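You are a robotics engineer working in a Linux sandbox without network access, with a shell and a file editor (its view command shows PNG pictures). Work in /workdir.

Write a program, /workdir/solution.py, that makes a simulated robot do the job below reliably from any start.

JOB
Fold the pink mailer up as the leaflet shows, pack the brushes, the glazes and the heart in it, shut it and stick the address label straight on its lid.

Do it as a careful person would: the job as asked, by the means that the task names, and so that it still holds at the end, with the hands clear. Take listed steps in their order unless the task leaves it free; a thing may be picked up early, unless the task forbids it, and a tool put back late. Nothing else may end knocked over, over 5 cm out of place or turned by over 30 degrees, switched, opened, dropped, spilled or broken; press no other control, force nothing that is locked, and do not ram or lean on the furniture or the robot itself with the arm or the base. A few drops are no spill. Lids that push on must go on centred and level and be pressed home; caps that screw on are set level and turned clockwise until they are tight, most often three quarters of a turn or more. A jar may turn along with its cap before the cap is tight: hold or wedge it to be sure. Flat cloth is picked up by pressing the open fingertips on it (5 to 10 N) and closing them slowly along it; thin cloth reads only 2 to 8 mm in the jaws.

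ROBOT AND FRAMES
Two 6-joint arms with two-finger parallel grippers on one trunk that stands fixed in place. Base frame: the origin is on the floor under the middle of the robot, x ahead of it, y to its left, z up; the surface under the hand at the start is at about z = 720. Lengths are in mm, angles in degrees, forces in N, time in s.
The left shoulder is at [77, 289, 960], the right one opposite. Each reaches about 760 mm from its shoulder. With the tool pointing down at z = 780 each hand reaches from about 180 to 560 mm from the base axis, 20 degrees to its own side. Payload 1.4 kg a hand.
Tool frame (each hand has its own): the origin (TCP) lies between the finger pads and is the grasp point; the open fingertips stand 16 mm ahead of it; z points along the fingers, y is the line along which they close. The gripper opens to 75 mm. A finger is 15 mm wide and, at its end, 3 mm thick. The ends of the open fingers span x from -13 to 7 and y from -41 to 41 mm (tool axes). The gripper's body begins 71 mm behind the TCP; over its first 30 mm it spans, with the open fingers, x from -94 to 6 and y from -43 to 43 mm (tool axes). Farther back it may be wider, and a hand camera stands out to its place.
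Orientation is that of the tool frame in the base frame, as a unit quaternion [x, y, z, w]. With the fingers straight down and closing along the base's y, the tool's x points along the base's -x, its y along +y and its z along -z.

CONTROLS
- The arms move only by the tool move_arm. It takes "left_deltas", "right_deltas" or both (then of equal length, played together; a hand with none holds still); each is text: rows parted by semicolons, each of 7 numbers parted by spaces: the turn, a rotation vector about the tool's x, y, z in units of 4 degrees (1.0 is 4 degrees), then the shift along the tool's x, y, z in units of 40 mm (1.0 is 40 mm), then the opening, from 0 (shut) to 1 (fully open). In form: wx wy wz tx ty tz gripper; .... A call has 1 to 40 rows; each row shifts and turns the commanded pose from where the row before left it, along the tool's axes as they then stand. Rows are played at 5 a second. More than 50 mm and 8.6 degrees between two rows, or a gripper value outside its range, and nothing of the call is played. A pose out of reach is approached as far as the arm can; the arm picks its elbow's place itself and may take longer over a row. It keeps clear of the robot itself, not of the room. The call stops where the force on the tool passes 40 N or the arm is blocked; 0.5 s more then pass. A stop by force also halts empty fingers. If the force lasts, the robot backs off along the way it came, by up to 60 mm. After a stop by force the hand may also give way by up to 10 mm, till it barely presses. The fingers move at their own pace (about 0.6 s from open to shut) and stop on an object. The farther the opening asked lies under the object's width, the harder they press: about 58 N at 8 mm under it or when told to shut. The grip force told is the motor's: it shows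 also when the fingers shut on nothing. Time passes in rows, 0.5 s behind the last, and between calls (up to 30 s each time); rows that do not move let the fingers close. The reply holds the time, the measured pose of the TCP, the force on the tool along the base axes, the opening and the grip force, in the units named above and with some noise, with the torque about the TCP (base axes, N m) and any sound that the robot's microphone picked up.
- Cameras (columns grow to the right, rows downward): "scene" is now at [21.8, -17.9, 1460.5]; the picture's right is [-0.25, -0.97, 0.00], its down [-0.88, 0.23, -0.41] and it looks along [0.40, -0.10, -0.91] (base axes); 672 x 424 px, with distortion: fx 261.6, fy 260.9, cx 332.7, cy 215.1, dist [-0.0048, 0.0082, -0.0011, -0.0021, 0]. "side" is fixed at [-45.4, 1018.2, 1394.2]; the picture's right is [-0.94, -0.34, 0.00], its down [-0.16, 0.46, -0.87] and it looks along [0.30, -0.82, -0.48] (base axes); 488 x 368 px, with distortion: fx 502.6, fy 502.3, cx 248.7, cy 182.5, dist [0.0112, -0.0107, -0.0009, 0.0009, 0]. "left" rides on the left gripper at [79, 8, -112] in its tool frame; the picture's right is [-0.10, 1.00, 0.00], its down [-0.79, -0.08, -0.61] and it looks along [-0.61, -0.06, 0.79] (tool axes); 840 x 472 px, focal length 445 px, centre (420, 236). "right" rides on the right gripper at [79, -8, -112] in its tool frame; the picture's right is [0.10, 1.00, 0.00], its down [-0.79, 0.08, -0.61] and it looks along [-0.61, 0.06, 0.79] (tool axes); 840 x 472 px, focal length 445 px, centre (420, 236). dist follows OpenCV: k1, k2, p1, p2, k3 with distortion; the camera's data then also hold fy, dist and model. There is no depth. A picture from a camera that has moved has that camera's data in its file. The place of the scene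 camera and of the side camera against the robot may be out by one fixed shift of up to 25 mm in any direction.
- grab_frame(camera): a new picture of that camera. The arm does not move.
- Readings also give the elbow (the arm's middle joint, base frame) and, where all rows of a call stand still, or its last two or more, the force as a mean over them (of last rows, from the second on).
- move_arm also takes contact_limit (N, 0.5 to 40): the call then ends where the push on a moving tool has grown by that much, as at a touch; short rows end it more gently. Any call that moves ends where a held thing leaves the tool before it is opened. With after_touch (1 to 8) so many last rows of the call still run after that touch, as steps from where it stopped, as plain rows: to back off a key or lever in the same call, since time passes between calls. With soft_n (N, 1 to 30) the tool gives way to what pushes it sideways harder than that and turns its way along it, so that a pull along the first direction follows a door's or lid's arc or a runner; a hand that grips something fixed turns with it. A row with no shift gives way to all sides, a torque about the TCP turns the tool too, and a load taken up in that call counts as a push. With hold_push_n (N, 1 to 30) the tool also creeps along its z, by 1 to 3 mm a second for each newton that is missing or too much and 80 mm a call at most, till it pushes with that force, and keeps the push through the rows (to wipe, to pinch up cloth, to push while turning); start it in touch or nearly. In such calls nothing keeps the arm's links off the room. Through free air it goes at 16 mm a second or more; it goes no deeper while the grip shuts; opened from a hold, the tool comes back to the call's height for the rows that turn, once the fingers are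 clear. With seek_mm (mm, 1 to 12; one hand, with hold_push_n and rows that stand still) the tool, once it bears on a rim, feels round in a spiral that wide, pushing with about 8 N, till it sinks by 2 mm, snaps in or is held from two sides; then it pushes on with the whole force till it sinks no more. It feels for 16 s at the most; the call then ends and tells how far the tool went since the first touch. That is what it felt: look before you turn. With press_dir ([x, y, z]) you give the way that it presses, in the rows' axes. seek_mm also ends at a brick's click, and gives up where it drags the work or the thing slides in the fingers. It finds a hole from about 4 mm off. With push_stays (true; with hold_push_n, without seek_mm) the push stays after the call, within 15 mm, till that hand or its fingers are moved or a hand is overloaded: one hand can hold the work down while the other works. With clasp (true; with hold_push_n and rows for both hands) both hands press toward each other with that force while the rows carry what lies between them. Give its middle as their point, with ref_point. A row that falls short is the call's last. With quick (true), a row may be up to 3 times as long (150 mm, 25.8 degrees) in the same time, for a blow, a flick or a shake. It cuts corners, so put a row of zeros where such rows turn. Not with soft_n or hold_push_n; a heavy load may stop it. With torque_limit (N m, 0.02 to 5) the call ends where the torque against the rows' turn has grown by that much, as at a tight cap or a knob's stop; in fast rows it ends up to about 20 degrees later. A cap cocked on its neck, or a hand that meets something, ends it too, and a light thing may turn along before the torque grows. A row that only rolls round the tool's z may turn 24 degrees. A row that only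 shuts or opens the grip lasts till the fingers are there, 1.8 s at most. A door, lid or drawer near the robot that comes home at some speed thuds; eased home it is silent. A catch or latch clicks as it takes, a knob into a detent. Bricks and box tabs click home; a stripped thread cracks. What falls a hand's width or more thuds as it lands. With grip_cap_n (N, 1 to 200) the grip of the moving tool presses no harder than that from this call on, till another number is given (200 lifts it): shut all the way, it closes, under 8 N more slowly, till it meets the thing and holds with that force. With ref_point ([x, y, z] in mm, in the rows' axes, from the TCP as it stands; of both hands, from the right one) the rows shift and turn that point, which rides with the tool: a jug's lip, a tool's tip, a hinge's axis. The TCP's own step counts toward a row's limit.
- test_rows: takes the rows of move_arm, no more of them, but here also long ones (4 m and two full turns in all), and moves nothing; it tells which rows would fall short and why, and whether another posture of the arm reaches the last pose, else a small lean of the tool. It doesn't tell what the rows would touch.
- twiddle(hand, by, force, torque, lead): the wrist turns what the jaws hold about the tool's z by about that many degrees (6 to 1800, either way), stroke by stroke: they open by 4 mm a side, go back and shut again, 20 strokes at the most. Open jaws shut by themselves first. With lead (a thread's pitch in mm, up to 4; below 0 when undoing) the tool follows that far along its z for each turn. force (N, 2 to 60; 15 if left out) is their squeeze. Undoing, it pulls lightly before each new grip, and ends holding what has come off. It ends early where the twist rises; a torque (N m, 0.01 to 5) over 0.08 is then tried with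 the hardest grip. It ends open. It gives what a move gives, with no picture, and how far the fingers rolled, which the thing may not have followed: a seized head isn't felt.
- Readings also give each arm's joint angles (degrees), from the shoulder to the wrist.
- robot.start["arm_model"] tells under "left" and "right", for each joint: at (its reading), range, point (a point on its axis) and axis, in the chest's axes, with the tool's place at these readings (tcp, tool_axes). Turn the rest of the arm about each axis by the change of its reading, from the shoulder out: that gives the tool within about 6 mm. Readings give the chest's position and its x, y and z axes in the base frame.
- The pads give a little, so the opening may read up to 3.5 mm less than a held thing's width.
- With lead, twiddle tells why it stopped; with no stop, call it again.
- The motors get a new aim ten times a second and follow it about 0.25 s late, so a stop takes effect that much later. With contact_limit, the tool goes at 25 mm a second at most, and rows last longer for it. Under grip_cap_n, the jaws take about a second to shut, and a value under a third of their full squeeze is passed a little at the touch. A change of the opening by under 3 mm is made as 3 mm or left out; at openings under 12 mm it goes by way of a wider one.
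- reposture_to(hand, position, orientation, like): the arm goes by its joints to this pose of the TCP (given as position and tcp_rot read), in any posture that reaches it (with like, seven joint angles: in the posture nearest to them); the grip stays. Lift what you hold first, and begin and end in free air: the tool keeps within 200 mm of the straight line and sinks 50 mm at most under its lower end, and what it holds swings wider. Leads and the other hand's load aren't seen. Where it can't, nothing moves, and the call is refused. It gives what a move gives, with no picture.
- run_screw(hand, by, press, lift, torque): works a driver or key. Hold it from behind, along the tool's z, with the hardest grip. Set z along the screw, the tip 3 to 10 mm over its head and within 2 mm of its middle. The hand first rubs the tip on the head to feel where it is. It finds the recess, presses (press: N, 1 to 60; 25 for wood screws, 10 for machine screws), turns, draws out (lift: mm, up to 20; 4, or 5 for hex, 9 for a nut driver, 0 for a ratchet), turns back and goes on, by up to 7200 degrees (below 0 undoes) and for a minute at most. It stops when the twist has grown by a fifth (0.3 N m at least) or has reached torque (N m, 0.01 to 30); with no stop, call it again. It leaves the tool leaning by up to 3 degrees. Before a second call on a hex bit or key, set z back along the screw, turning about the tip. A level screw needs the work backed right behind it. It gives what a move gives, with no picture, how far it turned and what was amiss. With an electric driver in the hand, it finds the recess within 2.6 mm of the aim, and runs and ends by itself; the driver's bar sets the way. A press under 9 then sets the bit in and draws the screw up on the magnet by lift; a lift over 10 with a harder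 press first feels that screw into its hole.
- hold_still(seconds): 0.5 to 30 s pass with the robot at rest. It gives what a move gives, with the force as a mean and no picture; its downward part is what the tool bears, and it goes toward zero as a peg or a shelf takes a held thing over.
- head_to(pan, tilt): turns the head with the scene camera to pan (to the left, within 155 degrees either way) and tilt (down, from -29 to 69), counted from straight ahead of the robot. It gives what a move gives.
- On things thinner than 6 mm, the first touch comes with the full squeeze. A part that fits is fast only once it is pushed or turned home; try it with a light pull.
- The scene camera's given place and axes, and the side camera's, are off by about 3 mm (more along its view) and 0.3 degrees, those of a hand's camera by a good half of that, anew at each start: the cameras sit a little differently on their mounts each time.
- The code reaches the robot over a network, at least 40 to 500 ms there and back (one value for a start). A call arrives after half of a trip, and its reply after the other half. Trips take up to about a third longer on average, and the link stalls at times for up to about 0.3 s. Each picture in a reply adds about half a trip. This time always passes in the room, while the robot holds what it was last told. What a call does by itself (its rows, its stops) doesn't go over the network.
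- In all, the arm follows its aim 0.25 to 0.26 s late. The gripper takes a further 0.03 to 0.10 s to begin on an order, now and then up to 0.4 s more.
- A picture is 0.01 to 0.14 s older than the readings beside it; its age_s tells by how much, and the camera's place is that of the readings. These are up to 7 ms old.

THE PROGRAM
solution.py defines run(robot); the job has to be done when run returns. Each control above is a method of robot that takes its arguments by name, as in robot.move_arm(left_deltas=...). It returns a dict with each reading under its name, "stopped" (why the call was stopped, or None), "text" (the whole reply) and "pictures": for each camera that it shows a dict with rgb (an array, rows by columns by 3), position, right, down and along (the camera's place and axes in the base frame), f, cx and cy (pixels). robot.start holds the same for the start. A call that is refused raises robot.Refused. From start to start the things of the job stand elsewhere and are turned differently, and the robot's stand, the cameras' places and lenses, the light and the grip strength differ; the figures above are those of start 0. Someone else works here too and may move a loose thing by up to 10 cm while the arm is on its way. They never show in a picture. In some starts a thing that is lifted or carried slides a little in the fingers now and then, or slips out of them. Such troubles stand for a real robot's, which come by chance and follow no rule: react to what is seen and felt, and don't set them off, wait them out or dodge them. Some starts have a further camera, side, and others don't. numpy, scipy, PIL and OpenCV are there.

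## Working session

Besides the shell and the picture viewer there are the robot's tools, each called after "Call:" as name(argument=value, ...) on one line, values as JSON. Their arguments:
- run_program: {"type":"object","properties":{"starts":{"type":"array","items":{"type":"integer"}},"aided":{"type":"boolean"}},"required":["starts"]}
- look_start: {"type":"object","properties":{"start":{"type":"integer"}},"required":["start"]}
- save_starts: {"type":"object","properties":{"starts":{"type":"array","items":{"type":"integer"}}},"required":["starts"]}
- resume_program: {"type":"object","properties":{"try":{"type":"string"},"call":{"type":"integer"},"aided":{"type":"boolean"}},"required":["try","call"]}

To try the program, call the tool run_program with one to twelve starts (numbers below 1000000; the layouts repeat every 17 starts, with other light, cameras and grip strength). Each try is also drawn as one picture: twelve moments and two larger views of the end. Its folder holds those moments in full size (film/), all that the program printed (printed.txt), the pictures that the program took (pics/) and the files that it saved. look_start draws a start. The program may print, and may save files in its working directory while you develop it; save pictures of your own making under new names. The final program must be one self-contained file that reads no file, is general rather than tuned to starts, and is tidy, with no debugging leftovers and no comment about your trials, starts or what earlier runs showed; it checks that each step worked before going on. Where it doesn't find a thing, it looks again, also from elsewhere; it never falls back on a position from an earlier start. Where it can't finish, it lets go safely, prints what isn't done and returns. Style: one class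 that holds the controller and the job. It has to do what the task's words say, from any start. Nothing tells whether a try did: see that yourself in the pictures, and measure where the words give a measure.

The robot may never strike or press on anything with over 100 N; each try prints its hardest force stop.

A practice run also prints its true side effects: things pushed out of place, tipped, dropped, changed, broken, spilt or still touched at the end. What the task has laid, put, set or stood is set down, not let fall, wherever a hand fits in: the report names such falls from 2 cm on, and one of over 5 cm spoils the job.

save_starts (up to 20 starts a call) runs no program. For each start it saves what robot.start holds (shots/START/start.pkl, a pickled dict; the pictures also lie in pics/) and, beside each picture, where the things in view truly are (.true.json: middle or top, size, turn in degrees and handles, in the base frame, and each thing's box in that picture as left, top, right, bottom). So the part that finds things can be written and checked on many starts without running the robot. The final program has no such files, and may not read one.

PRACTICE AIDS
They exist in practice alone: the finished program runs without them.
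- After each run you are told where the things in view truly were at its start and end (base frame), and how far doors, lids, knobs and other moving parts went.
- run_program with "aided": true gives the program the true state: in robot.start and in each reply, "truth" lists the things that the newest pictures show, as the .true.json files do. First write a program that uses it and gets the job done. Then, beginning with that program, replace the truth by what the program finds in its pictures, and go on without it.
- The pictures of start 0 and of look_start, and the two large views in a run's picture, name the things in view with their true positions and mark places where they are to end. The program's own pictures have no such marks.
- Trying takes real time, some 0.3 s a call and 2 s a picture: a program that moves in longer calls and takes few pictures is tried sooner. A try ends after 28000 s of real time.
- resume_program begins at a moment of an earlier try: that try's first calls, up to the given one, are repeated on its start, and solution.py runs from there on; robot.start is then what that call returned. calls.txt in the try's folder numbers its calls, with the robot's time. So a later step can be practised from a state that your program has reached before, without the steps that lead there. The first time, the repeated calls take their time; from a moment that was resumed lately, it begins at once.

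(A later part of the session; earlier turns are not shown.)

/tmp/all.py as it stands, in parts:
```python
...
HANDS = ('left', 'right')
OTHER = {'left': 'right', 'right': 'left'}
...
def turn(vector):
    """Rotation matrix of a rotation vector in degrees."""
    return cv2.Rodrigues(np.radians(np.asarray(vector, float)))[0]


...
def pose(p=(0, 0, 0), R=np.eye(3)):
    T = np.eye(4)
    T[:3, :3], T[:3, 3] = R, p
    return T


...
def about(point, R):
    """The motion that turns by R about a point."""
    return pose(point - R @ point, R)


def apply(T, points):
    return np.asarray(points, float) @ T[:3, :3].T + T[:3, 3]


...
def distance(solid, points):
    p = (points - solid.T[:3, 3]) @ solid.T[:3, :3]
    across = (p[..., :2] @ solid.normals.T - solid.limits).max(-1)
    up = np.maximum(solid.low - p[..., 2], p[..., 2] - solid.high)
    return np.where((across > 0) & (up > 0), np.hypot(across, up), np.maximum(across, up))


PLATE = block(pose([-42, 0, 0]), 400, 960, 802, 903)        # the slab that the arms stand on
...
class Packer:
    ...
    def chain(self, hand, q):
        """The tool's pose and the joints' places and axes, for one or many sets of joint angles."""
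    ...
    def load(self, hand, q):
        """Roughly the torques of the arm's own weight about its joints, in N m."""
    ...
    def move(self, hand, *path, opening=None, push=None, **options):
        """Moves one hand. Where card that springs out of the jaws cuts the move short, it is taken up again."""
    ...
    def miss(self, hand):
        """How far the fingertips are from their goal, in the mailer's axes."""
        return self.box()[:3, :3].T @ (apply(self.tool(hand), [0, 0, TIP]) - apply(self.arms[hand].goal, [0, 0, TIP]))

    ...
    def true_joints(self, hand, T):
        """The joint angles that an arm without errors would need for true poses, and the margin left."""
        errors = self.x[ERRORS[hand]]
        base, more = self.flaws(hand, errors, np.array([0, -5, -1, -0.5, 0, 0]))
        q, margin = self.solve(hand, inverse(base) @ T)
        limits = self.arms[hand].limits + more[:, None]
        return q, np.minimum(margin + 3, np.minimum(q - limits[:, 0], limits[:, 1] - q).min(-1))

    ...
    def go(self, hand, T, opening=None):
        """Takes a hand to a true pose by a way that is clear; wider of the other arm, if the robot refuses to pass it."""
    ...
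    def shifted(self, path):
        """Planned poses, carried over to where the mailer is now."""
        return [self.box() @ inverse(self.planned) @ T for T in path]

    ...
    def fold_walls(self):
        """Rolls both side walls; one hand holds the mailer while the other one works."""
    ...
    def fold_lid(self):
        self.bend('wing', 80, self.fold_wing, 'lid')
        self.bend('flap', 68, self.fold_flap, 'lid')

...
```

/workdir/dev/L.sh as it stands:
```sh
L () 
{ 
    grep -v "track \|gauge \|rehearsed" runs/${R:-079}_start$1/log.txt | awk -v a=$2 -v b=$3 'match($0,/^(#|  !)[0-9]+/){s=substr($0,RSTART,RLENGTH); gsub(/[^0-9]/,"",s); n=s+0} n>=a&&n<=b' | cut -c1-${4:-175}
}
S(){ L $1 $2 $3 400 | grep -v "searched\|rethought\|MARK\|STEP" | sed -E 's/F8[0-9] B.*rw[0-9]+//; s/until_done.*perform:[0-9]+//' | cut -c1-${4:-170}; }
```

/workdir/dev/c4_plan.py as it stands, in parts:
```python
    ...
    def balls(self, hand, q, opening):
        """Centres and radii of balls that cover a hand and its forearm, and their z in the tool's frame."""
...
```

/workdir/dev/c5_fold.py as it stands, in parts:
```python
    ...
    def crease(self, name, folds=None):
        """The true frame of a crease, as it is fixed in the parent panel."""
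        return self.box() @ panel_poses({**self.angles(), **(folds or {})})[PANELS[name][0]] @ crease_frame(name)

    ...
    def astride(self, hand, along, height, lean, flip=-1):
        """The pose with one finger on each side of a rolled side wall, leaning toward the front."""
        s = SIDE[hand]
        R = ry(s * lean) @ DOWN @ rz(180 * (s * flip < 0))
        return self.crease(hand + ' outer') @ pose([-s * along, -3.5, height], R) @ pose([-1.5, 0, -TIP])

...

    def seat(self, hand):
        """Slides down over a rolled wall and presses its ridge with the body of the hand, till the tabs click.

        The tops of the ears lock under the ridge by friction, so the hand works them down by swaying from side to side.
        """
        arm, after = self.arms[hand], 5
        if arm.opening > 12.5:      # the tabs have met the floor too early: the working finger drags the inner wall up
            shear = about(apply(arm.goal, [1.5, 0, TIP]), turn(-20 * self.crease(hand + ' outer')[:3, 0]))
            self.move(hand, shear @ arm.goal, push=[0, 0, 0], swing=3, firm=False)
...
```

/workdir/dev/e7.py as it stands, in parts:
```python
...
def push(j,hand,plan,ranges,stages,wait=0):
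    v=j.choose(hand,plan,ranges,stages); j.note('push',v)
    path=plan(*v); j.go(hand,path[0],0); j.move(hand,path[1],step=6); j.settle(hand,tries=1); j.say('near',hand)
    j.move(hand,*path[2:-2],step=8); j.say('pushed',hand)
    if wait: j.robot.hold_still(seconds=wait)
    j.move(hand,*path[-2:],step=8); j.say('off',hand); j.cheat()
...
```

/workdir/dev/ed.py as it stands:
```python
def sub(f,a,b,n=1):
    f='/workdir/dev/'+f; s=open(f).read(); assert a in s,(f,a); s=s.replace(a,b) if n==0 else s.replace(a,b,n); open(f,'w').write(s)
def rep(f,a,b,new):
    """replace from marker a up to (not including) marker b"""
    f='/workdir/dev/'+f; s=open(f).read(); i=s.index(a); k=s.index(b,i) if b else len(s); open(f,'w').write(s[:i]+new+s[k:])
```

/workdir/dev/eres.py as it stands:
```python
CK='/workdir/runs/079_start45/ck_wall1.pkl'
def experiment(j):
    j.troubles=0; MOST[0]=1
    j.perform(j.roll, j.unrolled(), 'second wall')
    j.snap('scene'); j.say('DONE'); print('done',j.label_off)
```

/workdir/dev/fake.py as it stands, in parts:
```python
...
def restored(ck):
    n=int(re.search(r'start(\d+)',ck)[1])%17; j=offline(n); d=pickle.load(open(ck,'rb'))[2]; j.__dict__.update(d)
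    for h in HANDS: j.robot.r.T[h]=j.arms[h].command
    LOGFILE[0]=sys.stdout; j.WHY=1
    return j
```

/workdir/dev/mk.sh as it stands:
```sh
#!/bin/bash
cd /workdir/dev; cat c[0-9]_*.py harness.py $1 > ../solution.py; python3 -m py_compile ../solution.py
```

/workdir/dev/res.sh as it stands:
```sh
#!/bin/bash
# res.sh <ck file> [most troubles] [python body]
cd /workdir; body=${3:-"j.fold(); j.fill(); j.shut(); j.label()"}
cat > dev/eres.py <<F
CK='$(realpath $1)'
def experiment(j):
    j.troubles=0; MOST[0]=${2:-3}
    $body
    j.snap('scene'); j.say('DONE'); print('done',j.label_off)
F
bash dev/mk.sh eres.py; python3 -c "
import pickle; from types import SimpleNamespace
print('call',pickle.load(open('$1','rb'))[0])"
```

```bash
cd /workdir/dev; cat > /tmp/ed1.py <<'E'
from ed import *
rep('c5_fold.py','    def seat(self, hand):',None,'''    def slide_down(self, hand):
        """Works the fingers down over a rolled wall, till the body of the hand lies on its ridge.

        While the tabs drag on the floor the wall is a wedge. It is not forced, but squeezed narrower where the fingers stop.
        """
        arm = self.arms[hand]
        if arm.opening > 12.5:      # the tabs have met the floor too early: the working finger drags the inner wall up
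            shear = about(apply(arm.goal, [1.5, 0, TIP]), turn(-20 * self.crease(hand + ' outer')[:3, 0]))
            self.move(hand, shear @ arm.goal, push=[0, 0, 0], swing=3, firm=False)
            self.say('sheared', hand)
        height = 24
        for _ in range(5):
            self.move(hand, opening=max(arm.opening + 8, 18), push=[0, 0, 0], firm=False)
            self.move(hand, self.astride(hand, 26, height, 46), push=[0, 0, -4], step=4, swing=2, firm=False)
            self.say('mid', hand)
            if height > 10 and self.miss(hand)[2] < 3:
                height = 10
                self.move(hand, self.astride(hand, 28, height, 47), step=3, firm=False)
                self.say('deep', hand)
            reached = height + self.miss(hand)[2]
            if reached < 19:
                break
            self.move(hand, self.astride(hand, 26, reached, 46), push=[0, 0, 0], step=5, firm=False)
            self.move(hand, opening=0, firm=False)
            self.say('narrowed', hand)
            height = max(reached - 13, 10)

    def seat(self, hand):
        """Presses the ridge of a rolled wall with the body of the hand, till the tabs click.

        The tops of the ears lock under the ridge by friction, so the hand works them down by swaying from side to side.
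        """
        arm, after = self.arms[hand], 5
        self.slide_down(hand)
        self.move(hand, opening=0, firm=False)
        self.say('narrowed', hand)
        self.move(hand, opening=15, firm=False)
        arm.bearing = np.array([6, 0, -55.0])
        self.move(hand, push=[0, 0, -14], firm=False)
        self.say('pressed', hand)
        for stroke in range(40):
            if stroke % 8 == 0 and self.clicks < 2:
                down = arm.push[2] - np.clip(22 + stroke / 5 - arm.force[2], -5, 7)
                self.move(hand, opening=13, push=[0, 0, down], firm=False)
                self.move(hand, opening=0, grip_cap_n=200, firm=False)
                self.say('knead', hand)
            sway = self.box()[:3, 0] * 10 * (-1) ** stroke
            self.move(hand, push=sway + [0, 0, min(arm.push[2], -10)], grip_cap_n=10, firm=False)
            self.say('sway', hand)
            after -= self.clicks > 1
            if after == 0:
                break
        self.move(hand, opening=13, push=arm.push * [0, 0, 1], grip_cap_n=200, firm=False)
        self.say('seated', hand)
''')
E
PYTHONPATH=. python3 /tmp/ed1.py; cd ..; grep MARK runs/083_start65/log.txt | cut -c1-70; bash dev/res.sh runs/083_start65/ck_wall2.pkl 2 "j.fold_walls()"
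```

```text
MARK cal call 24 time 59 cpu 6
MARK bending_the_back_ear_by_80_degrees call 102 time 240 cpu 25
MARK bending_the_front_by_38_degrees call 161 time 375 cpu 27
MARK bending_the_front_by_66_degrees call 177 time 499 cpu 30
MARK bending_the_front_ear_by_80_degrees call 223 time 651 cpu 42
MARK bending_the_inner_by_9_degrees call 258 time 734 cpu 44
MARK wall2 call 273 time 771 cpu 50
MARK wall1 call 333 time 881 cpu 57
MARK wall0 call 408 time 1024 cpu 74
MARK tray call 408 time 1024 cpu 74
MARK bending_the_wing_by_80_degrees call 514 time 1300 cpu 119
MARK bending_the_flap_by_68_degrees call 542 time 1353 cpu 123
MARK packed_brushes call 575 time 1408 cpu 129
MARK packed_glazes call 609 time 1464 cpu 133
MARK packed_heart call 631 time 1499 cpu 136
MARK bending_the_wing_by_80_degrees call 632 time 1505 cpu 136
MARK bending_the_flap_by_68_degrees call 632 time 1505 cpu 136
MARK bending_the_lid_by_80_degrees call 687 time 1591 cpu 143
MARK laying_the_label call 728 time 1669 cpu 153
MARK pressing_the_label_on call 753 time 1716 cpu 156
call 273
```

```bash
cd /workdir; bash dev/res.sh runs/083_start65/ck_wall1.pkl 2 "j.fold_walls()"
```

```text
call 333
```

Call:
resume_program(try="083_start65", call=333, aided=true)

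```text
start 65: the program ran to its end; ended at 1007 s after 62 calls; force stops 1, the hardest at 40 N; side effects: none; picture: runs/085_start65/film.png
truly, at the start (base frame, mm): pink mailer middle [369.0, -155.0, 721.0], turned -112.0 degrees; brushes middle [449.0, 214.0, 738.0], turned -159.0 degrees; pink mailer inside top [372.0, -157.0, 723.0], turned -112.0 degrees; glazes middle [420.0, 283.0, 739.0], turned -154.0 degrees; heart middle [373.0, 345.0, 738.0], turned -163.0 degrees; address label middle [439.0, -459.0, 795.0], turned -124.0 degrees; pink mailer front wall middle [285.0, -122.0, 721.0], turned to 0.0 degrees (shut 90.0, open 0.0); pink mailer right outer wall middle [321.0, -276.0, 721.0], turned to -0.0 degrees (shut 90.0, open 0.0); pink mailer back wall middle [453.0, -189.0, 721.0], turned to -0.0 degrees (shut 90.0, open 0.0); pink mailer right front ear middle [241.0, -235.0, 721.0], turned to -0.0 degrees (shut 90.0, open 0.0); goods board middle [420.0, 283.0, 725.0], turned -157.0 degrees; pink mailer right back ear middle [407.0, -301.0, 721.0], turned to 0.0 degrees (shut 90.0, open 0.0); pink mailer right wall top middle [308.0, -308.0, 721.0], turned to -0.0 degrees (shut 90.0, open 0.0); pink mailer left outer wall middle [417.0, -34.0, 721.0], turned to -0.0 degrees (shut 90.0, open 0.0); pink mailer right inner wall middle [295.0, -340.0, 721.0], turned to 0.0 degrees (shut 90.0, open 0.0); pink mailer left inner wall middle [442.0, 30.0, 721.0], turned to 0.0 degrees (shut 90.0, open 0.0)
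truly, at the end (base frame, mm): pink mailer middle [429.0, -33.0, 721.0], turned -96.0 degrees; brushes middle [449.0, 214.0, 738.0], turned -159.0 degrees; pink mailer inside top [433.0, -34.0, 723.0], turned -96.0 degrees; glazes middle [420.0, 283.0, 739.0], turned -154.0 degrees; heart middle [373.0, 345.0, 738.0], turned -163.0 degrees; address label middle [439.0, -459.0, 795.0], turned -124.0 degrees; label feeder middle [476.0, -485.0, 757.0], turned -124.0 degrees; goods board middle [420.0, 283.0, 725.0], turned -157.0 degrees; pink mailer right lid wing middle [480.0, -150.0, 843.0], turned to 0.3 degrees (shut 90.0, open 0.0); pink mailer right wall top middle [419.0, -128.0, 785.0], turned to 88.3 degrees (shut 90.0, open 0.0); pink mailer right front ear middle [386.0, -125.0, 752.0], turned to 89.5 degrees (shut 90.0, open 0.0); pink mailer right outer wall middle [419.0, -131.0, 753.0], turned to 89.6 degrees (shut 90.0, open 0.0); pink mailer right inner wall middle [420.0, -124.0, 754.0], turned to 91.0 degrees (shut 90.0, open 0.0); pink mailer right back ear middle [452.0, -131.0, 752.0], turned to 89.5 degrees (shut 90.0, open 0.0)
truly, parts that move: pink mailer front wall turns from 90 (shut) to 0 (open) degrees: 0 at the start, 0 to 138.8 on the way, 89.4 at the end; pink mailer right outer wall turns from 90 (shut) to 0 (open) degrees: -0 at the start, -0 to 90.4 on the way, 89.6 at the end; pink mailer back wall turns from 90 (shut) to 0 (open) degrees: -0 at the start, -0 to 91.1 on the way, 88.9 at the end; pink mailer right front ear turns from 90 (shut) to 0 (open) degrees: -0 at the start, -6 to 159.7 on the way, 89.5 at the end; pink mailer right back ear turns from 90 (shut) to 0 (open) degrees: 0 at the start, 0 to 172 on the way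, 89.5 at the end; pink mailer right wall top turns from 90 (shut) to 0 (open) degrees: -0 at the start, -0.7 to 98.2 on the way, 88.3 at the end; pink mailer left outer wall turns from 90 (shut) to 0 (open) degrees: -0 at the start, -0 to 91.9 on the way, 89.6 at the end; pink mailer right inner wall turns from 90 (shut) to 0 (open) degrees: 0 at the start, 0 to 107 on the way, 91 at the end
done None
```

```bash
cd /workdir; . dev/L.sh; R=085 L 65 368 420 150 | grep -v sway
```

```text
#368 t959 roll 8 r miss[-3.1  3.8  7.9] F[ 4 -3  4] o14 | ro89 rt94 ri68
#369 t961 squeezed r miss[-3.1  3.8  7.9] F[ 3 -3  4] o14 | box[428, -35, 721] y-96 t0
#370 t962 sheared r miss[-2.   3.9  9.3] F[-2 -4  8] o14 | ro88 rt66 ri98
#372 t966 mid r miss[-5.9 -8.9 -7.5] F[0 0 1] o22 | ro89 rt83 ri83
#373 t968 deep r miss[-5.1 -8.5  2.1] F[ 2 -6 16] o22 | 
  !374 ['stopped in row 1 (left hand): the force on the tool passed its limit at 40 N (the readings are from after the stop); the commanded pose is no
#374 t969 narrowed r miss[0. 0. 0.] F[0 0 2] o8 | box[429, -33, 722] y-96 t0 rt73 ri107
  !377 ['heard: click, click']
#377 t973 pressed r miss[-0.3 -3.  -3.1] F[ 0  0 12] o16 | box[429, -33, 721] y-96 t0 F89 rt81 ri98
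#383 t982 seated r miss[ 0.7 -3.2 -3.8] F[ 1  1 12] o12 | rfe90 rbe90 ro90 rt87 ri91
#394 t1006 watched | box[429, -33, 721] y-96 t0 F89 B88 lfe89 lbe89 rfe89 rbe89 lo89 lt91 li87 ro89 rt88 ri91 | off [-2.2 -2.5  0.6]  
#394 t1006 STEP roll | box[429, -33, 721] y-96 t0 F89 B88 lfe89 lbe89 rfe89 rbe89 lo89 lt91 li87 ro89 rt88 ri91 | off [-2.2 -2.5  0.6]  
MARK wall0 call 394 time 1006 cpu 19
MARK tray call 394 time 1006 cpu 19
#395 t1006 DONE | box[429, -33, 721] y-96 t0 F89 B88 lfe89 lbe89 rfe89 rbe89 lo89 lt91 li87 ro89 rt88 ri91 | off [-2.2 -2.5  0.6]  
```

```bash
cd /workdir; . dev/L.sh; R=083 L 67 484 498 200; echo; R=083 L 65 472 482 200; echo; R=083 L 45 354 366 200; grep -n "def clearance" -A62 dev/c4_plan.py
```

```text
#490 t1240 watched | box[437, -19, 721] y-90 t0 F89 B89 lfe89 lbe89 rfe89 rbe89 lo89 lt90 li88 ro89 rt92 ri86 | off [-4.5 -0.8 -0.5]  
#490 t1240 STEP roll | box[437, -19, 721] y-90 t0 F89 B89 lfe89 lbe89 rfe89 rbe89 lo89 lt90 li88 ro89 rt92 ri86 | off [-4.5 -0.8 -0.5]  
MARK wall0 call 490 time 1240 cpu 128
MARK tray call 490 time 1240 cpu 128
  !493 ['the right forearm leant on something, up to 5 N']
  realign right [-4.8 16.4 13.6]
  !494 ['the right forearm leant on something, up to 8 N']
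  !495 ['the right forearm leant on something, up to 15 N', 'stopped in row 5 (right hand): the force on the tool passed its limit at 59 N (the readings are from after the stop); the commanded pose is
  TROUBLE bending the wing by 80 degrees an arm was stopped: stopped in row 5 (right hand): the force on the tool passed its limit at 59 N (the readings are from after the stop); the commanded pose is
  realign right [ 2.9 -6.9 -6.1]

#472 t1178 wing 90 r miss[ 8.3 11.3  0.5] F[ 5  4 -1] o52 | rw62
#473 t1179 wing 112 r miss[16.9 13.4  1.4] F[8 2 0] o42 | box[421, -31, 721] y-91 t0 rw60
#474 t1180 wing 132 r miss[17.8 16.5  1. ] F[8 3 0] o29 | box[422, -28, 721] y-90 t0 rw31
#476 t1181 wing 155 r miss[-2.  13.6  4.3] F[5 5 2] o17 | box[425, -20, 721] y-86 t0 L10 rw30
#477 t1190 held r miss[-2.2 13.8  4.3] F[6 2 1] o17 | 
  !479 ['the left forearm leant on something, up to 5 N']
  !480 ['the left forearm leant on something, up to 5 N']
  realign right [-18.8  -0.6   4.8]

#357 t921 watched | box[415, -35, 721] y-68 t0 F88 B90 lfe88 lbe88 rfe89 rbe89 li16 ro89 rt91 ri88 | off [1.9 0.5 0.1] lfe+5 lbe+4 
#357 t921 STEP roll | box[415, -35, 721] y-68 t0 F88 B90 lfe88 lbe88 rfe89 rbe89 li16 ro89 rt91 ri88 | off [1.9 0.5 0.1] lfe+5 lbe+4 
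MARK wall1 call 357 time 921 cpu 89
  !360 ['the right forearm leant on something, up to 6 N']
  realign right [-1.8 15.4 13.1]
  !361 ['the right forearm leant on something, up to 7 N']
  !362 ['the right forearm leant on something, up to 9 N']
#363 t940 holds r miss[  2.9 -10.8  -0.4] F[ 1 -1 24] o30 | F87 B89 L-1
28:    def clearance(self, hand, q, opening, folds=None, touch=False, ignore=(), avoid=None, force=0):
29-        """How freely a hand stands at these joint angles: 0 is in touch, 1 and more is ample room.
30-
31-        With `touch` the fingertips may touch the mailer ('card') or the table too ('all').
32-        `avoid` holds the balls of the other arm. To press down with a `force`, the arm needs room to be commanded further.
33-        """
34-        centres, radii, z = self.balls(hand, q, opening)
35-        centres = apply(self.flaws(hand, self.x[ERRORS[hand]], np.zeros(6))[0], centres)
36-        wanted = np.clip(2 + 0.11 * (TIP - z), 2 if touch else 5, 14)
37-        gap = centres[..., 2] - TABLE
38-        box = (folds or {}).get('box', self.box())
39-        for name, T in panel_poses({**self.angles(), **(folds or {})}).items():
40-            if name not in ignore:
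41-                HULLS[name].T = box @ T
42-                gap = np.minimum(gap, distance(HULLS[name], centres))
43-        if touch:
44-            gap[..., z > 5] = 99 if touch == 'all' else centres[..., z > 5, 2] - TABLE
45-        gap = np.minimum(gap, distance(PLATE, centres) - np.where((z < -40) & (z > -120), 15, 6))
46-        for name, solid in self.things.items():
47-            if name not in ignore and distance(solid, centres[:, 0]).min() < 550 - 250 * (name in GOODS):
48-                gap = np.minimum(gap, distance(solid, centres))
49-        if avoid is None:
50-            other = OTHER[hand]
51-            avoid = self.occupied(other, [self.arms[other].goal], self.arms[other].grip * 75)
52-        near = np.flatnonzero(((avoid[:, :3] + avoid[:, 3:] + 95 > centres.min((0, 1)))
53-                               & (avoid[:, :3] - avoid[:, 3:] - 95 < centres.max((0, 1)))).all(1))
54-        for part in np.array_split(near, 1 + len(near) // 100) if len(near) else ():
55-            gaps = cdist(centres.reshape(-1, 3), avoid[part, :3]) - avoid[part, 3]
56-            gap = np.minimum(gap, gaps.min(1).reshape(gap.shape) - self.apart)
57-        room = ((gap - radii) / wanted).min(-1)
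58-        if force:
59-            q = q - self.flaws(hand, self.x[ERRORS[hand]], np.zeros(6))[1] + self.strain(hand, q, (0, 0, -force))
60-            margin = np.minimum(q - self.arms[hand].limits[:, 0], self.arms[hand].limits[:, 1] - q).min(-1)
61-            gap = (distance(PLATE, self.balls(hand, q, opening)[0]) - radii).min(-1) - 5
62-            spare = np.minimum(margin, gap) / 8
63-            room = np.minimum(room, np.maximum(spare, 0.4 + 0.03 * spare))
64-        return room
65-
66-    def choose(self, hand, plan, ranges, stages, merit=None, avoid=None, jumps=None):
67-        """The values for which a plan's poses are in reach and have the most room.
68-
69-        `plan` turns values into one pose for each stage. A range is (lowest, preferred, highest).
70-        A stage holds the arguments of `clearance`. `merit` rates values on the same scale as room.
71-        """
72-        low, liked, high = np.array(ranges, float).T
73-        span = np.maximum(high - low, 1e-6)
74-        values = low + span * self.random.random((100 * len(low), len(low)))
75-        values[0] = liked
76-        kept = []
77-        for spread in np.geomspace(0.2, 0.015, 2 * len(low)):
78-            q, margin = self.true_joints(hand, np.array([plan(*v) for v in values]))
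79-            jump = np.abs(np.diff(q, axis=1))[:, jumps or slice(None)].max((1, 2), initial=0)
80-            room = np.minimum(margin.min(1) / 8, (100 - jump) / 8)
81-            if merit:
82-                room = np.minimum(room, [merit(*v) for v in values])
83-            worth = np.argsort(-room)[:150]
84-            room[np.setdiff1d(np.arange(len(room)), worth)] = -99
85-            for k, stage in enumerate(stages):
86-                room[worth] = np.minimum(room[worth], self.clearance(hand, q[worth, k], avoid=avoid, **stage))
87-            score = np.minimum(room, 1 + 0.03 * np.minimum(room, 3)) - 0.8 * (((values - liked) / span) ** 2).sum(1)
88-            kept = sorted(kept + list(zip(score, room, values.tolist())), reverse=True)[:5]
89-            values = np.array([v for _, _, v in kept]).repeat(12, 0)
90-            values = np.clip(values + spread * span * self.random.normal(size=values.shape), low, high)
```

```bash
cd /workdir; cat > /tmp/t1.py <<'E'
exec(open('/workdir/dev/fake.py').read())
for run,ck,calls in (('083_start67','ck_tray',range(490,498)),('083_start45','ck_wall1',range(357,366)),('083_start65','ck_tray',range(476,484))):
    j=restored(f'/workdir/runs/{run}/{ck}.pkl')
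    D=pickle.load(open(f'/workdir/runs/{run}/data.pkl','rb'))
    for d in D:
        if d['tag'] in calls:
            print(run,d['tag'],d['cam']['name'])
            B={h:j.balls(h,d['q'][h][None],d['o'][h]) for h in HANDS}
            for h in HANDS:
                c,r,z=B[h]; c=c[0]; o=B[OTHER[h]]
                out={n:(distance(s,c)-r) for n,s in {**j.things,'plate':PLATE}.items()}
                out['other']=(cdist(c,o[0][0])-o[1]).min(1)-r
                print('  ',h,d['q'][h].round(),{n:(int(v.min()),int(z[v.argmin()])) for n,v in out.items() if v.min()<45})
E
python3 /tmp/t1.py; grep -n "def balls" -A26 dev/c4_plan.py; grep -n "def go(" -B42 -A16 dev/c4_plan.py
```

```text
083_start67 490 scene
   left [-32.  12.  90.  78.  89. -34.] {}
   right [-32.  11.  90.  77.  90. -34.] {}
083_start67 492 left
   left [-2. 61. 60. 68. 35. 78.] {}
   right [-32.  11.  90.  77.  90. -34.] {}
083_start45 357 scene
   left [-32.  11.  92.  76.  91. -32.] {}
   right [-30.  14.  88.  82.  93. -26.] {}
083_start45 359 left
   left [-10.  29. 151. -22.  50.  25.] {'glazes': (28, -62), 'board': (40, -9), 'plate': (21, -122)}
   right [-30.  14.  88.  82.  93. -26.] {}
4:    def balls(self, hand, q, opening):
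5-        """Centres and radii of balls that cover a hand and its forearm, and their z in the tool's frame."""
6-        T, p, axes = self.chain(hand, q)
7-        shape = np.vstack([hand_shape(opening), self.arms[hand].cargo])
8-        centres = shape[:, :3] @ np.swapaxes(T[..., :3, :3], -1, -2) + T[..., None, :3, 3]
9-        motor = p[..., 4, :] - 40 * SIDE[hand] * axes[..., 4, :]
10-        arm = [p[..., 4, :], motor, *np.linspace(p[..., 3, :], p[..., 2, :], 6)]
11-        return (np.concatenate([centres, np.stack(arm, -2)], -2), np.r_[shape[:, 3], 36, 34, 42, 38, 38, 40, 44, 50],
12-                np.r_[shape[:, 2], np.full(len(arm), -200)])
13-
14-    def true_joints(self, hand, T):
15-        """The joint angles that an arm without errors would need for true poses, and the margin left."""
16-        errors = self.x[ERRORS[hand]]
17-        base, more = self.flaws(hand, errors, np.array([0, -5, -1, -0.5, 0, 0]))
18-        q, margin = self.solve(hand, inverse(base) @ T)
19-        limits = self.arms[hand].limits + more[:, None]
20-        return q, np.minimum(margin + 3, np.minimum(q - limits[:, 0], limits[:, 1] - q).min(-1))
21-
22-    def occupied(self, hand, poses, opening):
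23-        """Balls (x, y, z, radius) that cover a hand at true poses."""
24-        centres, radii, _ = self.balls(hand, self.true_joints(hand, np.array(poses))[0], opening)
25-        centres = apply(self.flaws(hand, self.x[ERRORS[hand]], np.zeros(6))[0], centres)
26-        return np.concatenate([np.c_[c, radii] for c in centres])
27-
28-    def clearance(self, hand, q, opening, folds=None, touch=False, ignore=(), avoid=None, force=0):
29-        """How freely a hand stands at these joint angles: 0 is in touch, 1 and more is ample room.
30-
98-        """Joint angles along a clear way to a pose. Where it begins or ends close to something, it soon gains room."""
99-        arm = self.arms[hand]
100-
101-        def steps(poses):
102-            qs, margins = self.true_joints(hand, np.array(poses))
103-            way = [qs[:1]]
104-            for a, b in zip(qs, qs[1:]):
105-                way.append(np.linspace(a, b, 2 + int(np.abs((b - a) * [1, 1, 1, 0.6, 0.5, 0.3]).max() / 1.5))[1:])
106-            return np.concatenate(way), margins[1:-1].min(initial=99)
107-
108-        def room(qs):
109-            rooms, early = self.clearance(hand, qs, opening), min(len(qs) - 1, 6)
110-            rooms[:early] = np.minimum(rooms[:early], self.clearance(hand, qs[:early], arm.grip * 75))
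111-            return rooms
112-
113-        def routes():
114-            yield []
115-            for lift in (40, 90, 160):
116-                up = pose([0, 0, lift])
117-                yield from ([up @ T], [up @ arm.goal], [up @ arm.goal, up @ T])
118-            back = pose([0, 0, -50])
119-            for via in ([], [self.rest_pose(hand)]):
120-                yield from (via + [T @ back], [arm.goal @ back] + via, [arm.goal @ back] + via + [T @ back])
121-            for _ in range(120):
122-                a, b = (nudge(np.r_[self.random.normal(0, 45, 3), self.random.normal(0, 8, 3)]) for _ in 'ab')
123-                up = pose([0, 0, self.random.uniform(0, 120)])
124-                yield [up @ arm.goal @ a, up @ T @ b]
125-
126-        first, last = room(self.true_joints(hand, np.array([arm.goal, T]))[0]) - 0.1
127-        best = (-99, -99, None)
128-        for via in routes():
129-            qs, margin = steps([arm.goal, *via, T])
130-            if margin > 4:
131-                rooms, gain = room(qs), 0.07 * np.arange(len(qs))
132-                wanted = np.minimum(np.minimum(first + gain, last + gain[::-1]), 0.9)
133-                best = max(best, ((rooms - wanted).min(), rooms.min(), qs), key=lambda found: found[0])
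134-                if best[0] >= 0:
135-                    break
136-        if best[1] < min(0.1, first, last):
137-            raise Failed(f'there is no clear way for the {hand} hand')
138-        return best[2]
139-
140:    def go(self, hand, T, opening=None):
141-        """Takes a hand to a true pose by a way that is clear; wider of the other arm, if the robot refuses to pass it."""
142-        arm, base = self.arms[hand], self.flaws(hand, self.x[ERRORS[hand]], np.zeros(6))[0]
143-        opening = arm.grip * 75 if opening is None else opening
144-        self.realign(hand)
145-        for _ in range(4):
146-            goals = base @ self.chain(hand, self.route(hand, T, opening)[2:-1:2])[0]
147-            arm.goal, arm.trim = T, arm.trim * 0.5
148-            if self.drive({hand: [self.joints_for(hand, G)[0] for G in (*goals, T)]}, {hand: opening / 75}, firm=False):
149-                return self.realign(hand)
150-            if 'the other arm' not in self.reply['text']:
151-                break
152-        raise Failed(f'the {hand} arm was stopped on its way')
153-
154-    @staticmethod
155-    def rest_pose(hand):
156-        return pose([290, -SIDE[hand] * 470, 985], DOWN)
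```

```bash
cd /workdir; sed -n '/def floor_hold/,/def contact/p' dev/c5_fold.py; sed -n '1,60p' dev/c6_lid.py; grep -n "def hand_shape" -A22 dev/c0_head.py; grep -n "^APART\|^PLATE" dev/c0_head.py
```

```text
    def floor_hold(self, hand, states, avoid, span, force=14, opening=60):
        """Plans how open fingers press the floor down, clear of the panels in these states and of the other hand."""
        def plan(x, y, heading, lean):
            T = self.standing(rz(heading) @ tilted(lean, 0, 0), apply(self.box(), [x, y, CARD]))
            return [pose([0, 0, 30]) @ T] + [T] * len(states)

        s = SIDE[hand]
        ranges = [np.sort(np.multiply(span, s)), (-35, 0, 35), (-150, 50 * s, 150), (-45, 10, 55)]
        stages = [dict(opening=opening, folds=states[0])] + [dict(opening=opening, touch='all', folds=s) for s in states]
        stages[1]['force'] = force
        path = plan(*self.choose(hand, plan, ranges, stages, avoid=avoid))
        return SimpleNamespace(hand=hand, pose=path[1], opening=opening, force=force)

    def wall_hold(self, hand, states, avoid):
        """Plans how shut fingertips hold the tray down on top of a side wall, out of the lid's way."""
        s = SIDE[hand]

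        def plan(along, lean):
            T = self.box() @ pose([s * 95, along, 65.5], ry(s * lean) @ rz(90) @ DOWN) @ pose([-1.5, s * 1.5, -TIP])
            return [pose([0, 0, 30]) @ T] + [T] * len(states)

        stages = [dict(opening=0, touch='card')] + [dict(opening=0, touch='card', folds=s, ignore=WALL[hand]) for s in states]
        path = plan(*self.choose(hand, plan, [(-35, -10, 20), (28, 42, 58)], stages, avoid=avoid))
        return SimpleNamespace(hand=hand, pose=path[1], opening=0, force=11)

    def hold(self, holder, height=30):
        T, = self.shifted([holder.pose])
        self.go(holder.hand, pose([0, 0, height]) @ T, holder.opening)
        if holder.opening == 0:
            self.move(holder.hand, pose([0, 0, 4]) @ T, step=8)
            self.settle(holder.hand)
        self.move(holder.hand, T, step=6)
        self.move(holder.hand, push=[0, 0, -holder.force])
        self.say('holds', holder.hand)

    @staticmethod
    def standing(R, point):
        """The pose in which the lowest corner of the fingertips is on a point."""
        return pose(point - min(apply(pose(R=R), [(7, 0, TIP), (-4, 0, TIP)]), key=lambda p: p[2]), R)

    def let_go(self, hand):
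        self.move(hand, push=[0, 0, 0])
        self.move(hand, pose([0, 0, 30]) @ self.arms[hand].goal, step=10)
        self.rest(hand)

    def contact(self, name, state, stretch, depth=16, upper=False):

    # ------------------------------------------------------------ the lid

    def fold_wing(self, hand):
        """One finger curls a wing forward; the other one then backs the lid, and the two overfold the crease."""
        s, name = SIDE[hand], hand + ' wing'
        frame = self.crease(name) @ pose(R=rz(90 * s))      # x to the right, y up the lid, z toward the tray
        # The wing's angle, the front fingertip's place outside the crease and before the lid, the opening.
        curl = [(0, 36, -14, 20), (10, 36, 12, 30), (35, 30, 34, 45), (60, 19, 42, 55), (90, 0, 40, 52),
                (112, -15, 32, 42), (132, -26, 25, 30), (155, -31, 14.5, 17)]

        def plan(height, lean, askew):
            R = rx(-90) @ rz(90 - 90 * s + s * askew) @ ry(lean) @ DOWN
            poses = [frame @ pose([s * out, 122 + height, ahead], R) @ pose([-7, s * gap / 2, -TIP])
                     for _, out, ahead, gap in curl]
            return [pose(frame[:3, :3] @ [s * 30, 30, -5]) @ poses[0], *poses, pose(frame[:3, :3] @ [s * 50, 20, 0]) @ poses[3]]

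        stages = [dict(opening=gap, touch='card', folds={name: angle}, ignore=[name, 'lid'])
                  for angle, _, _, gap in (curl[0], *curl, curl[3])]
        path = plan(*self.choose(hand, plan, [(58, 64, 72), (42, 55, 70), (-4, 2, 18)], stages))
        hold = OTHER[hand], [{}, {name: 90}, {name: 150}], self.occupied(hand, path, 50)
        holder = self.wall_hold(*hold) if self.stowed else self.floor_hold(*hold, (-10, 25, 60), 19, 30)
        yield
        path = self.approach(hand, path, curl[0][3])
        self.hold(holder)
        for T, (angle, _, _, gap) in zip(path[1:], curl):
            self.move(hand, T, opening=gap, ramp=True, push=frame[:3, 0] * -s * 1.5 * (angle > 50), step=7, firm=False)
            if angle in (0, 155):
                self.settle(hand, within=2, tries=1)
            self.say('wing %d' % angle, hand)
        self.take(self.robot.hold_still(seconds=8))
        self.unfinished.discard(name)
        self.say('held', hand)
        for k in (6, 5, 4):
            self.move(hand, path[1 + k], opening=curl[k][3], ramp=True, push=[0, 0, 0], step=10, firm=False)
        self.move(hand, path[-1], step=12)
        self.expect({name: 88}, 10)
        self.rest(hand)
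        self.let_go(holder.hand)
        self.watch(name)

    def fold_flap(self, hand):
        states = ((20, 0), (50, -16), (75, -32), (100, -48), (122, -60), (148, -72), (118, -55), (85, -38))
        return self.swing(hand, 'flap', [{'flap': flap, 'lid': lid} for flap, lid in states], {'flap': 81, 'lid': -32})

    def shut_lid(self, hand):
        """Takes lid and flap between the jaws, bends the flap in past the front wall and presses the lid home."""
        s, open_at = SIDE[hand], 90 - self.angles()['lid']

        def heading(angle):
            return np.array([0, -np.cos(np.radians(angle)), np.sin(np.radians(angle))])

        def spots(rise, bend):
            """The crease of the flap, and where the fingertips bear on the lid and on the flap."""
            edge = np.array([0, 59, 64.25]) + 114.5 * heading(rise)
            return (edge, edge - (27 if rise < 40 else 22) * heading(rise) + CARD / 2 * heading(rise + 90),
                    edge + 32 * heading(rise - bend) + CARD / 2 * heading(rise - bend + 90))

        steps = []      # the rear fingertip's place, the hand's lean toward the front, the opening, the creases
        for rise, behind in ((open_at, 12), ((open_at + 82) / 2, 2), (82, 1)) if open_at > 75 else ():
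161:def hand_shape(opening):
162-    """Balls (x, y, z, radius) that cover the hand, in the tool's frame."""
163-    balls = [(x, s * (opening / 2 + y), z, 0)
164-             for z, back, thick in FINGER for x in np.linspace(back, 7, 2 + int(-back / 24))
165-             for s in (-1, 1) for y in (0, thick)]
166-    balls += [(x, y, -62, 6) for x in (-89, -45, 0) for y in (-44, 44)]
167-    balls += [(x, y, -84, 15) for x in (-79, -44, -9) for y in (-28, 0, 28)]
168-    balls += [(-44, 0, -118, 34), (-44, 0, -142, 34), (10, 0, -122, 16), (45, 0, -125, 18), (76, 0, -122, 26)]
169-    return np.array(balls, float)
170-
171-
172-SHUT_TIP = np.array([(x, s * np.interp(-z, -np.array(FINGER)[:, 0], np.array(FINGER)[:, 2]), z)
173-                     for z in np.arange(TIP, -46, -2) for s in (-1, 1)
174-                     for x in (7, np.interp(-z, -np.array(FINGER)[:, 0], np.array(FINGER)[:, 1]))])
175-
176-
177-# ---------------------------------------------------------------- the mailer
178-# Its frame: origin on the table under the middle of the floor, X to the right, Y toward the lid.
179-
180-def make_panels():
181-    """Each panel: parent, a point on its crease, the crease's direction, outline in the flat blank."""
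182-    def whole(half):
183-        return half + [(-x, y) for x, y in half[::-1]]
22:APART = 30.0                        # the arms are kept this far apart, unless the robot asks for more
153:PLATE = block(pose([-42, 0, 0]), 400, 960, 802, 903)        # the slab that the arms stand on
```

```bash
cd /workdir; cat > /tmp/t2.py <<'E'
exec(open('/workdir/dev/fake.py').read())
class Stop(Exception): pass
def report(j,tag):
    q={h:j.true_joints(h,j.arms[h].goal[None])[0] for h in HANDS}
    B={h:j.balls(h,q[h],j.arms[h].grip*75) for h in HANDS}
    a,b=B['left'],B['right']
    D=cdist(a[0][0],b[0][0])-a[1][:,None]-b[1]
    n=len(a[1]); nb=len(b[1])
    print(tag,'q',q['left'][0].round(),q['right'][0].round())
    for f in np.argsort(D.ravel())[:3]:
        i,k=divmod(f,nb); print('   gap %.0f'%D[i,k],'L',i-n,a[0][0][i].round(),a[1][i],'R',k-nb,b[0][0][k].round(),b[1][k])
    for h in HANDS:
        c,r,z=B[h]; print('  ',h,{n:(int((distance(s,c[0])-r).min()),int((distance(s,c[0])-r).argmin()-len(r))) for n,s in {**j.things,'plate':PLATE}.items() if (distance(s,c[0])-r).min()<50}, 'chain',j.chain(h,q[h])[1][0].round().tolist())
for run,ck,f in (('083_start67','ck_tray',lambda j:j.fold_lid()),('083_start45','ck_wall1',lambda j:j.fold_walls())):
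    j=restored(f'/workdir/runs/{run}/{ck}.pkl'); j.WHY=0
    def hold(holder,height=30):
        T,=j.shifted([holder.pose]); j.go(holder.hand,pose([0,0,height])@T,holder.opening); report(j,run+' above'); j.move(holder.hand,T); report(j,'down'); raise Stop
    j.hold=hold
    try: f(j)
    except Stop: pass
E
python3 /tmp/t2.py 2>&1 | cut -c1-260
```

```text
  rehearsed lid left [432.5 -19.8 -90.5] 0.71 False
083_start67 above q [-1. 62. 58. 69. 35. 80.] [ 32.  41. 100.  24.  74. -44.]
   gap 147 L -145 [515. 133. 877.] 0.0 R -67 [464.  -2. 843.] 0.0
   gap 148 L -146 [517. 133. 877.] 0.0 R -67 [464.  -2. 843.] 0.0
   gap 149 L -145 [515. 133. 877.] 0.0 R -47 [465.  -6. 854.] 0.0
   left {} chain [[60.0, 300.0, 960.0], [80.0, 301.0, 960.0], [313.0, 305.0, 1084.0], [555.0, 310.0, 1011.0], [542.0, 310.0, 938.0], [542.0, 310.0, 938.0]]
   right {} chain [[60.0, -300.0, 960.0], [77.0, -289.0, 960.0], [224.0, -199.0, 1160.0], [396.0, -94.0, 1008.0], [412.0, -84.0, 936.0], [412.0, -84.0, 936.0]]
down q [-1. 62. 58. 69. 35. 80.] [ 32.  45. 101.  19.  74. -44.]
   gap 156 L -145 [515. 133. 877.] 0.0 R -28 [469. -14. 825.] 6.0
   gap 157 L -146 [517. 133. 877.] 0.0 R -28 [469. -14. 825.] 6.0
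   gap 157 L -145 [515. 133. 877.] 0.0 R -47 [464.  -6. 824.] 0.0
   left {} chain [[60.0, 300.0, 960.0], [80.0, 301.0, 960.0], [313.0, 305.0, 1084.0], [555.0, 310.0, 1011.0], [542.0, 310.0, 938.0], [542.0, 310.0, 938.0]]
   right {} chain [[60.0, -300.0, 960.0], [77.0, -289.0, 960.0], [236.0, -192.0, 1147.0], [395.0, -94.0, 978.0], [411.0, -84.0, 906.0], [411.0, -84.0, 906.0]]
  rehearsed second wall left [416.9 -34.5 -67.9] 0.71 False
083_start45 above q [-10.  28. 152. -23.  49.  25.] [ 30.  41. 100.  23.  92.  10.]
   gap 273 L -147 [319. 207. 748.] 0.0 R -23 [391. -53. 823.] 6.0
   gap 275 L -146 [318. 208. 747.] 0.0 R -23 [391. -53. 823.] 6.0
   gap 275 L -148 [318. 208. 747.] 0.0 R -23 [391. -53. 823.] 6.0
   left {'glazes': (31, -27), 'board': (43, -27), 'plate': (18, -9)} chain [[60.0, 300.0, 960.0], [80.0, 304.0, 960.0], [203.0, 325.0, 1192.0], [262.0, 335.0, 947.0], [290.0, 340.0, 879.0], [290.0, 340.0, 879.0]]
   right {} chain [[60.0, -300.0, 960.0], [77.0, -290.0, 960.0], [227.0, -202.0, 1159.0], [401.0, -101.0, 1006.0], [419.0, -90.0, 935.0], [419.0, -90.0, 935.0]]
down q [-10.  28. 152. -23.  49.  25.] [ 30.  45. 101.  18.  92.  10.]
   gap 267 L -147 [319. 207. 748.] 0.0 R -23 [390. -52. 793.] 6.0
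   gap 268 L -148 [318. 208. 747.] 0.0 R -23 [390. -52. 793.] 6.0
   gap 268 L -146 [318. 208. 747.] 0.0 R -23 [390. -52. 793.] 6.0
   left {'glazes': (31, -27), 'board': (43, -27), 'plate': (18, -9)} chain [[60.0, 300.0, 960.0], [80.0, 304.0, 960.0], [203.0, 325.0, 1192.0], [262.0, 335.0, 947.0], [290.0, 340.0, 879.0], [290.0, 340.0, 879.0]]
   right {} chain [[60.0, -300.0, 960.0], [77.0, -290.0, 960.0], [239.0, -195.0, 1146.0], [401.0, -101.0, 976.0], [418.0, -90.0, 905.0], [418.0, -90.0, 905.0]]
```

```bash
cd /workdir; grep -n "rehearsed" runs/083_start67/log.txt | tail -12 | head -4; grep -B3 -A3 "#363" runs/083_start45/log.txt | cut -c1-150; cat > /tmp/t3.py <<'E'
import pickle,numpy as np,cv2
np.set_printoptions(precision=0,suppress=True)
for run,calls in (('083_start45',range(360,380)),('083_start65',range(462,490)),('083_start67',range(492,512))):
    for d in pickle.load(open(f'/workdir/runs/{run}/data.pkl','rb')):
        if d['tag'] in calls:
            print(run,d['tag'],d['cam']['name'],d['q'])
            if run.endswith('45') and d['cam']['name']=='scene': cv2.imwrite('/tmp/m.png',cv2.resize(cv2.imdecode(d['png'],1)[...,::-1],None,fx=2,fy=2))
E
python3 /tmp/t3.py; grep -h "leant" -r runs/079_start*/log.txt runs/08[0-2]*/log.txt | cut -c1-100
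```

```text
330:  rehearsed lid left [427.2 -11.1 -91.7] 1.05 False
346:  rehearsed lid right [426.8 -11.  -91.7] 0.68 False
364:  rehearsed lid right [420.6 -11.1 -95.9] 0.70 False
381:  rehearsed lid left [421.1 -11.4 -95.8] 1.29 False
  realign right [-1.8 15.4 13.1]
  !361 ['the right forearm leant on something, up to 7 N']
  !362 ['the right forearm leant on something, up to 9 N']
#363 t940 holds r miss[  2.9 -10.8  -0.4] F[ 1 -1 24] o30 | F87 B89 L-1
#369 t947 roll 0 l miss[0.9 0.8 1.5] F[-3  0  1] o0 | li19
#370 t949 roll 1 l miss[-0.3 -1.  -0.2] F[-1  1 -1] o0 | lo17 lt7 li27
#371 t951 roll 2 l miss[-1.4 -3.5 -0.5] F[-1  0 -2] o40 | B88 lo42 lt9 li31
083_start45 373 scene {'left': array([ 21.,  34., 158., -75.,  78.,  68.]), 'right': array([ 30.,  44., 101.,  22.,  94.,  14.])}
083_start65 462 right {'left': array([-32.,  10.,  93.,  75.,  91., -34.]), 'right': array([-9., 56., 71., 67., 34., 74.])}
083_start65 488 scene {'left': array([-32.,  11.,  92.,  75.,  91., -34.]), 'right': array([-32.,  12.,  91.,  79.,  90., -30.])}
083_start67 492 left {'left': array([-2., 61., 60., 68., 35., 78.]), 'right': array([-32.,  11.,  90.,  77.,  90., -34.])}
083_start67 503 scene {'left': array([-32.,  12.,  90.,  78.,  89., -34.]), 'right': array([-33.,  11.,  91.,  75.,  88., -35.])}
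083_start67 505 left {'left': array([-3., 61., 60., 69., 34., 77.]), 'right': array([-33.,  11.,  91.,  75.,  88., -35.])}
  !367 ['the right forearm leant on something, up to 8 N']
  !368 ['the right forearm leant on something, up to 8 N']
  !416 ['the left forearm leant on something, up to 7 N']
  !417 ['the left forearm leant on something, up to 7 N']
  !418 ['the left forearm leant on something, up to 7 N']
  !420 ['the right forearm leant on something, up to 5 N']
  !421 ['the right forearm leant on something, up to 4 N']
  !630 ['the right forearm leant on something, up to 5 N']
  !631 ['the right forearm leant on something, up to 5 N']
  !386 ['the left forearm leant on something, up to 7 N']
  !387 ['the left forearm leant on something, up to 9 N', 'stopped in row 1 (left hand): the arm was
  !324 ['the left forearm leant on something, up to 5 N']
  !325 ['the left forearm leant on something, up to 10 N']
  !326 ['the left forearm leant on something, up to 9 N']
  !366 ['the right forearm leant on something, up to 7 N']
  !367 ['the right forearm leant on something, up to 7 N']
  !368 ['the right forearm leant on something, up to 8 N']
  !367 ['the right forearm leant on something, up to 7 N']
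  !368 ['the right forearm leant on something, up to 9 N']
  !366 ['the right forearm leant on something, up to 7 N']
  !367 ['the right forearm leant on something, up to 7 N']
  !368 ['the right forearm leant on something, up to 9 N']
```

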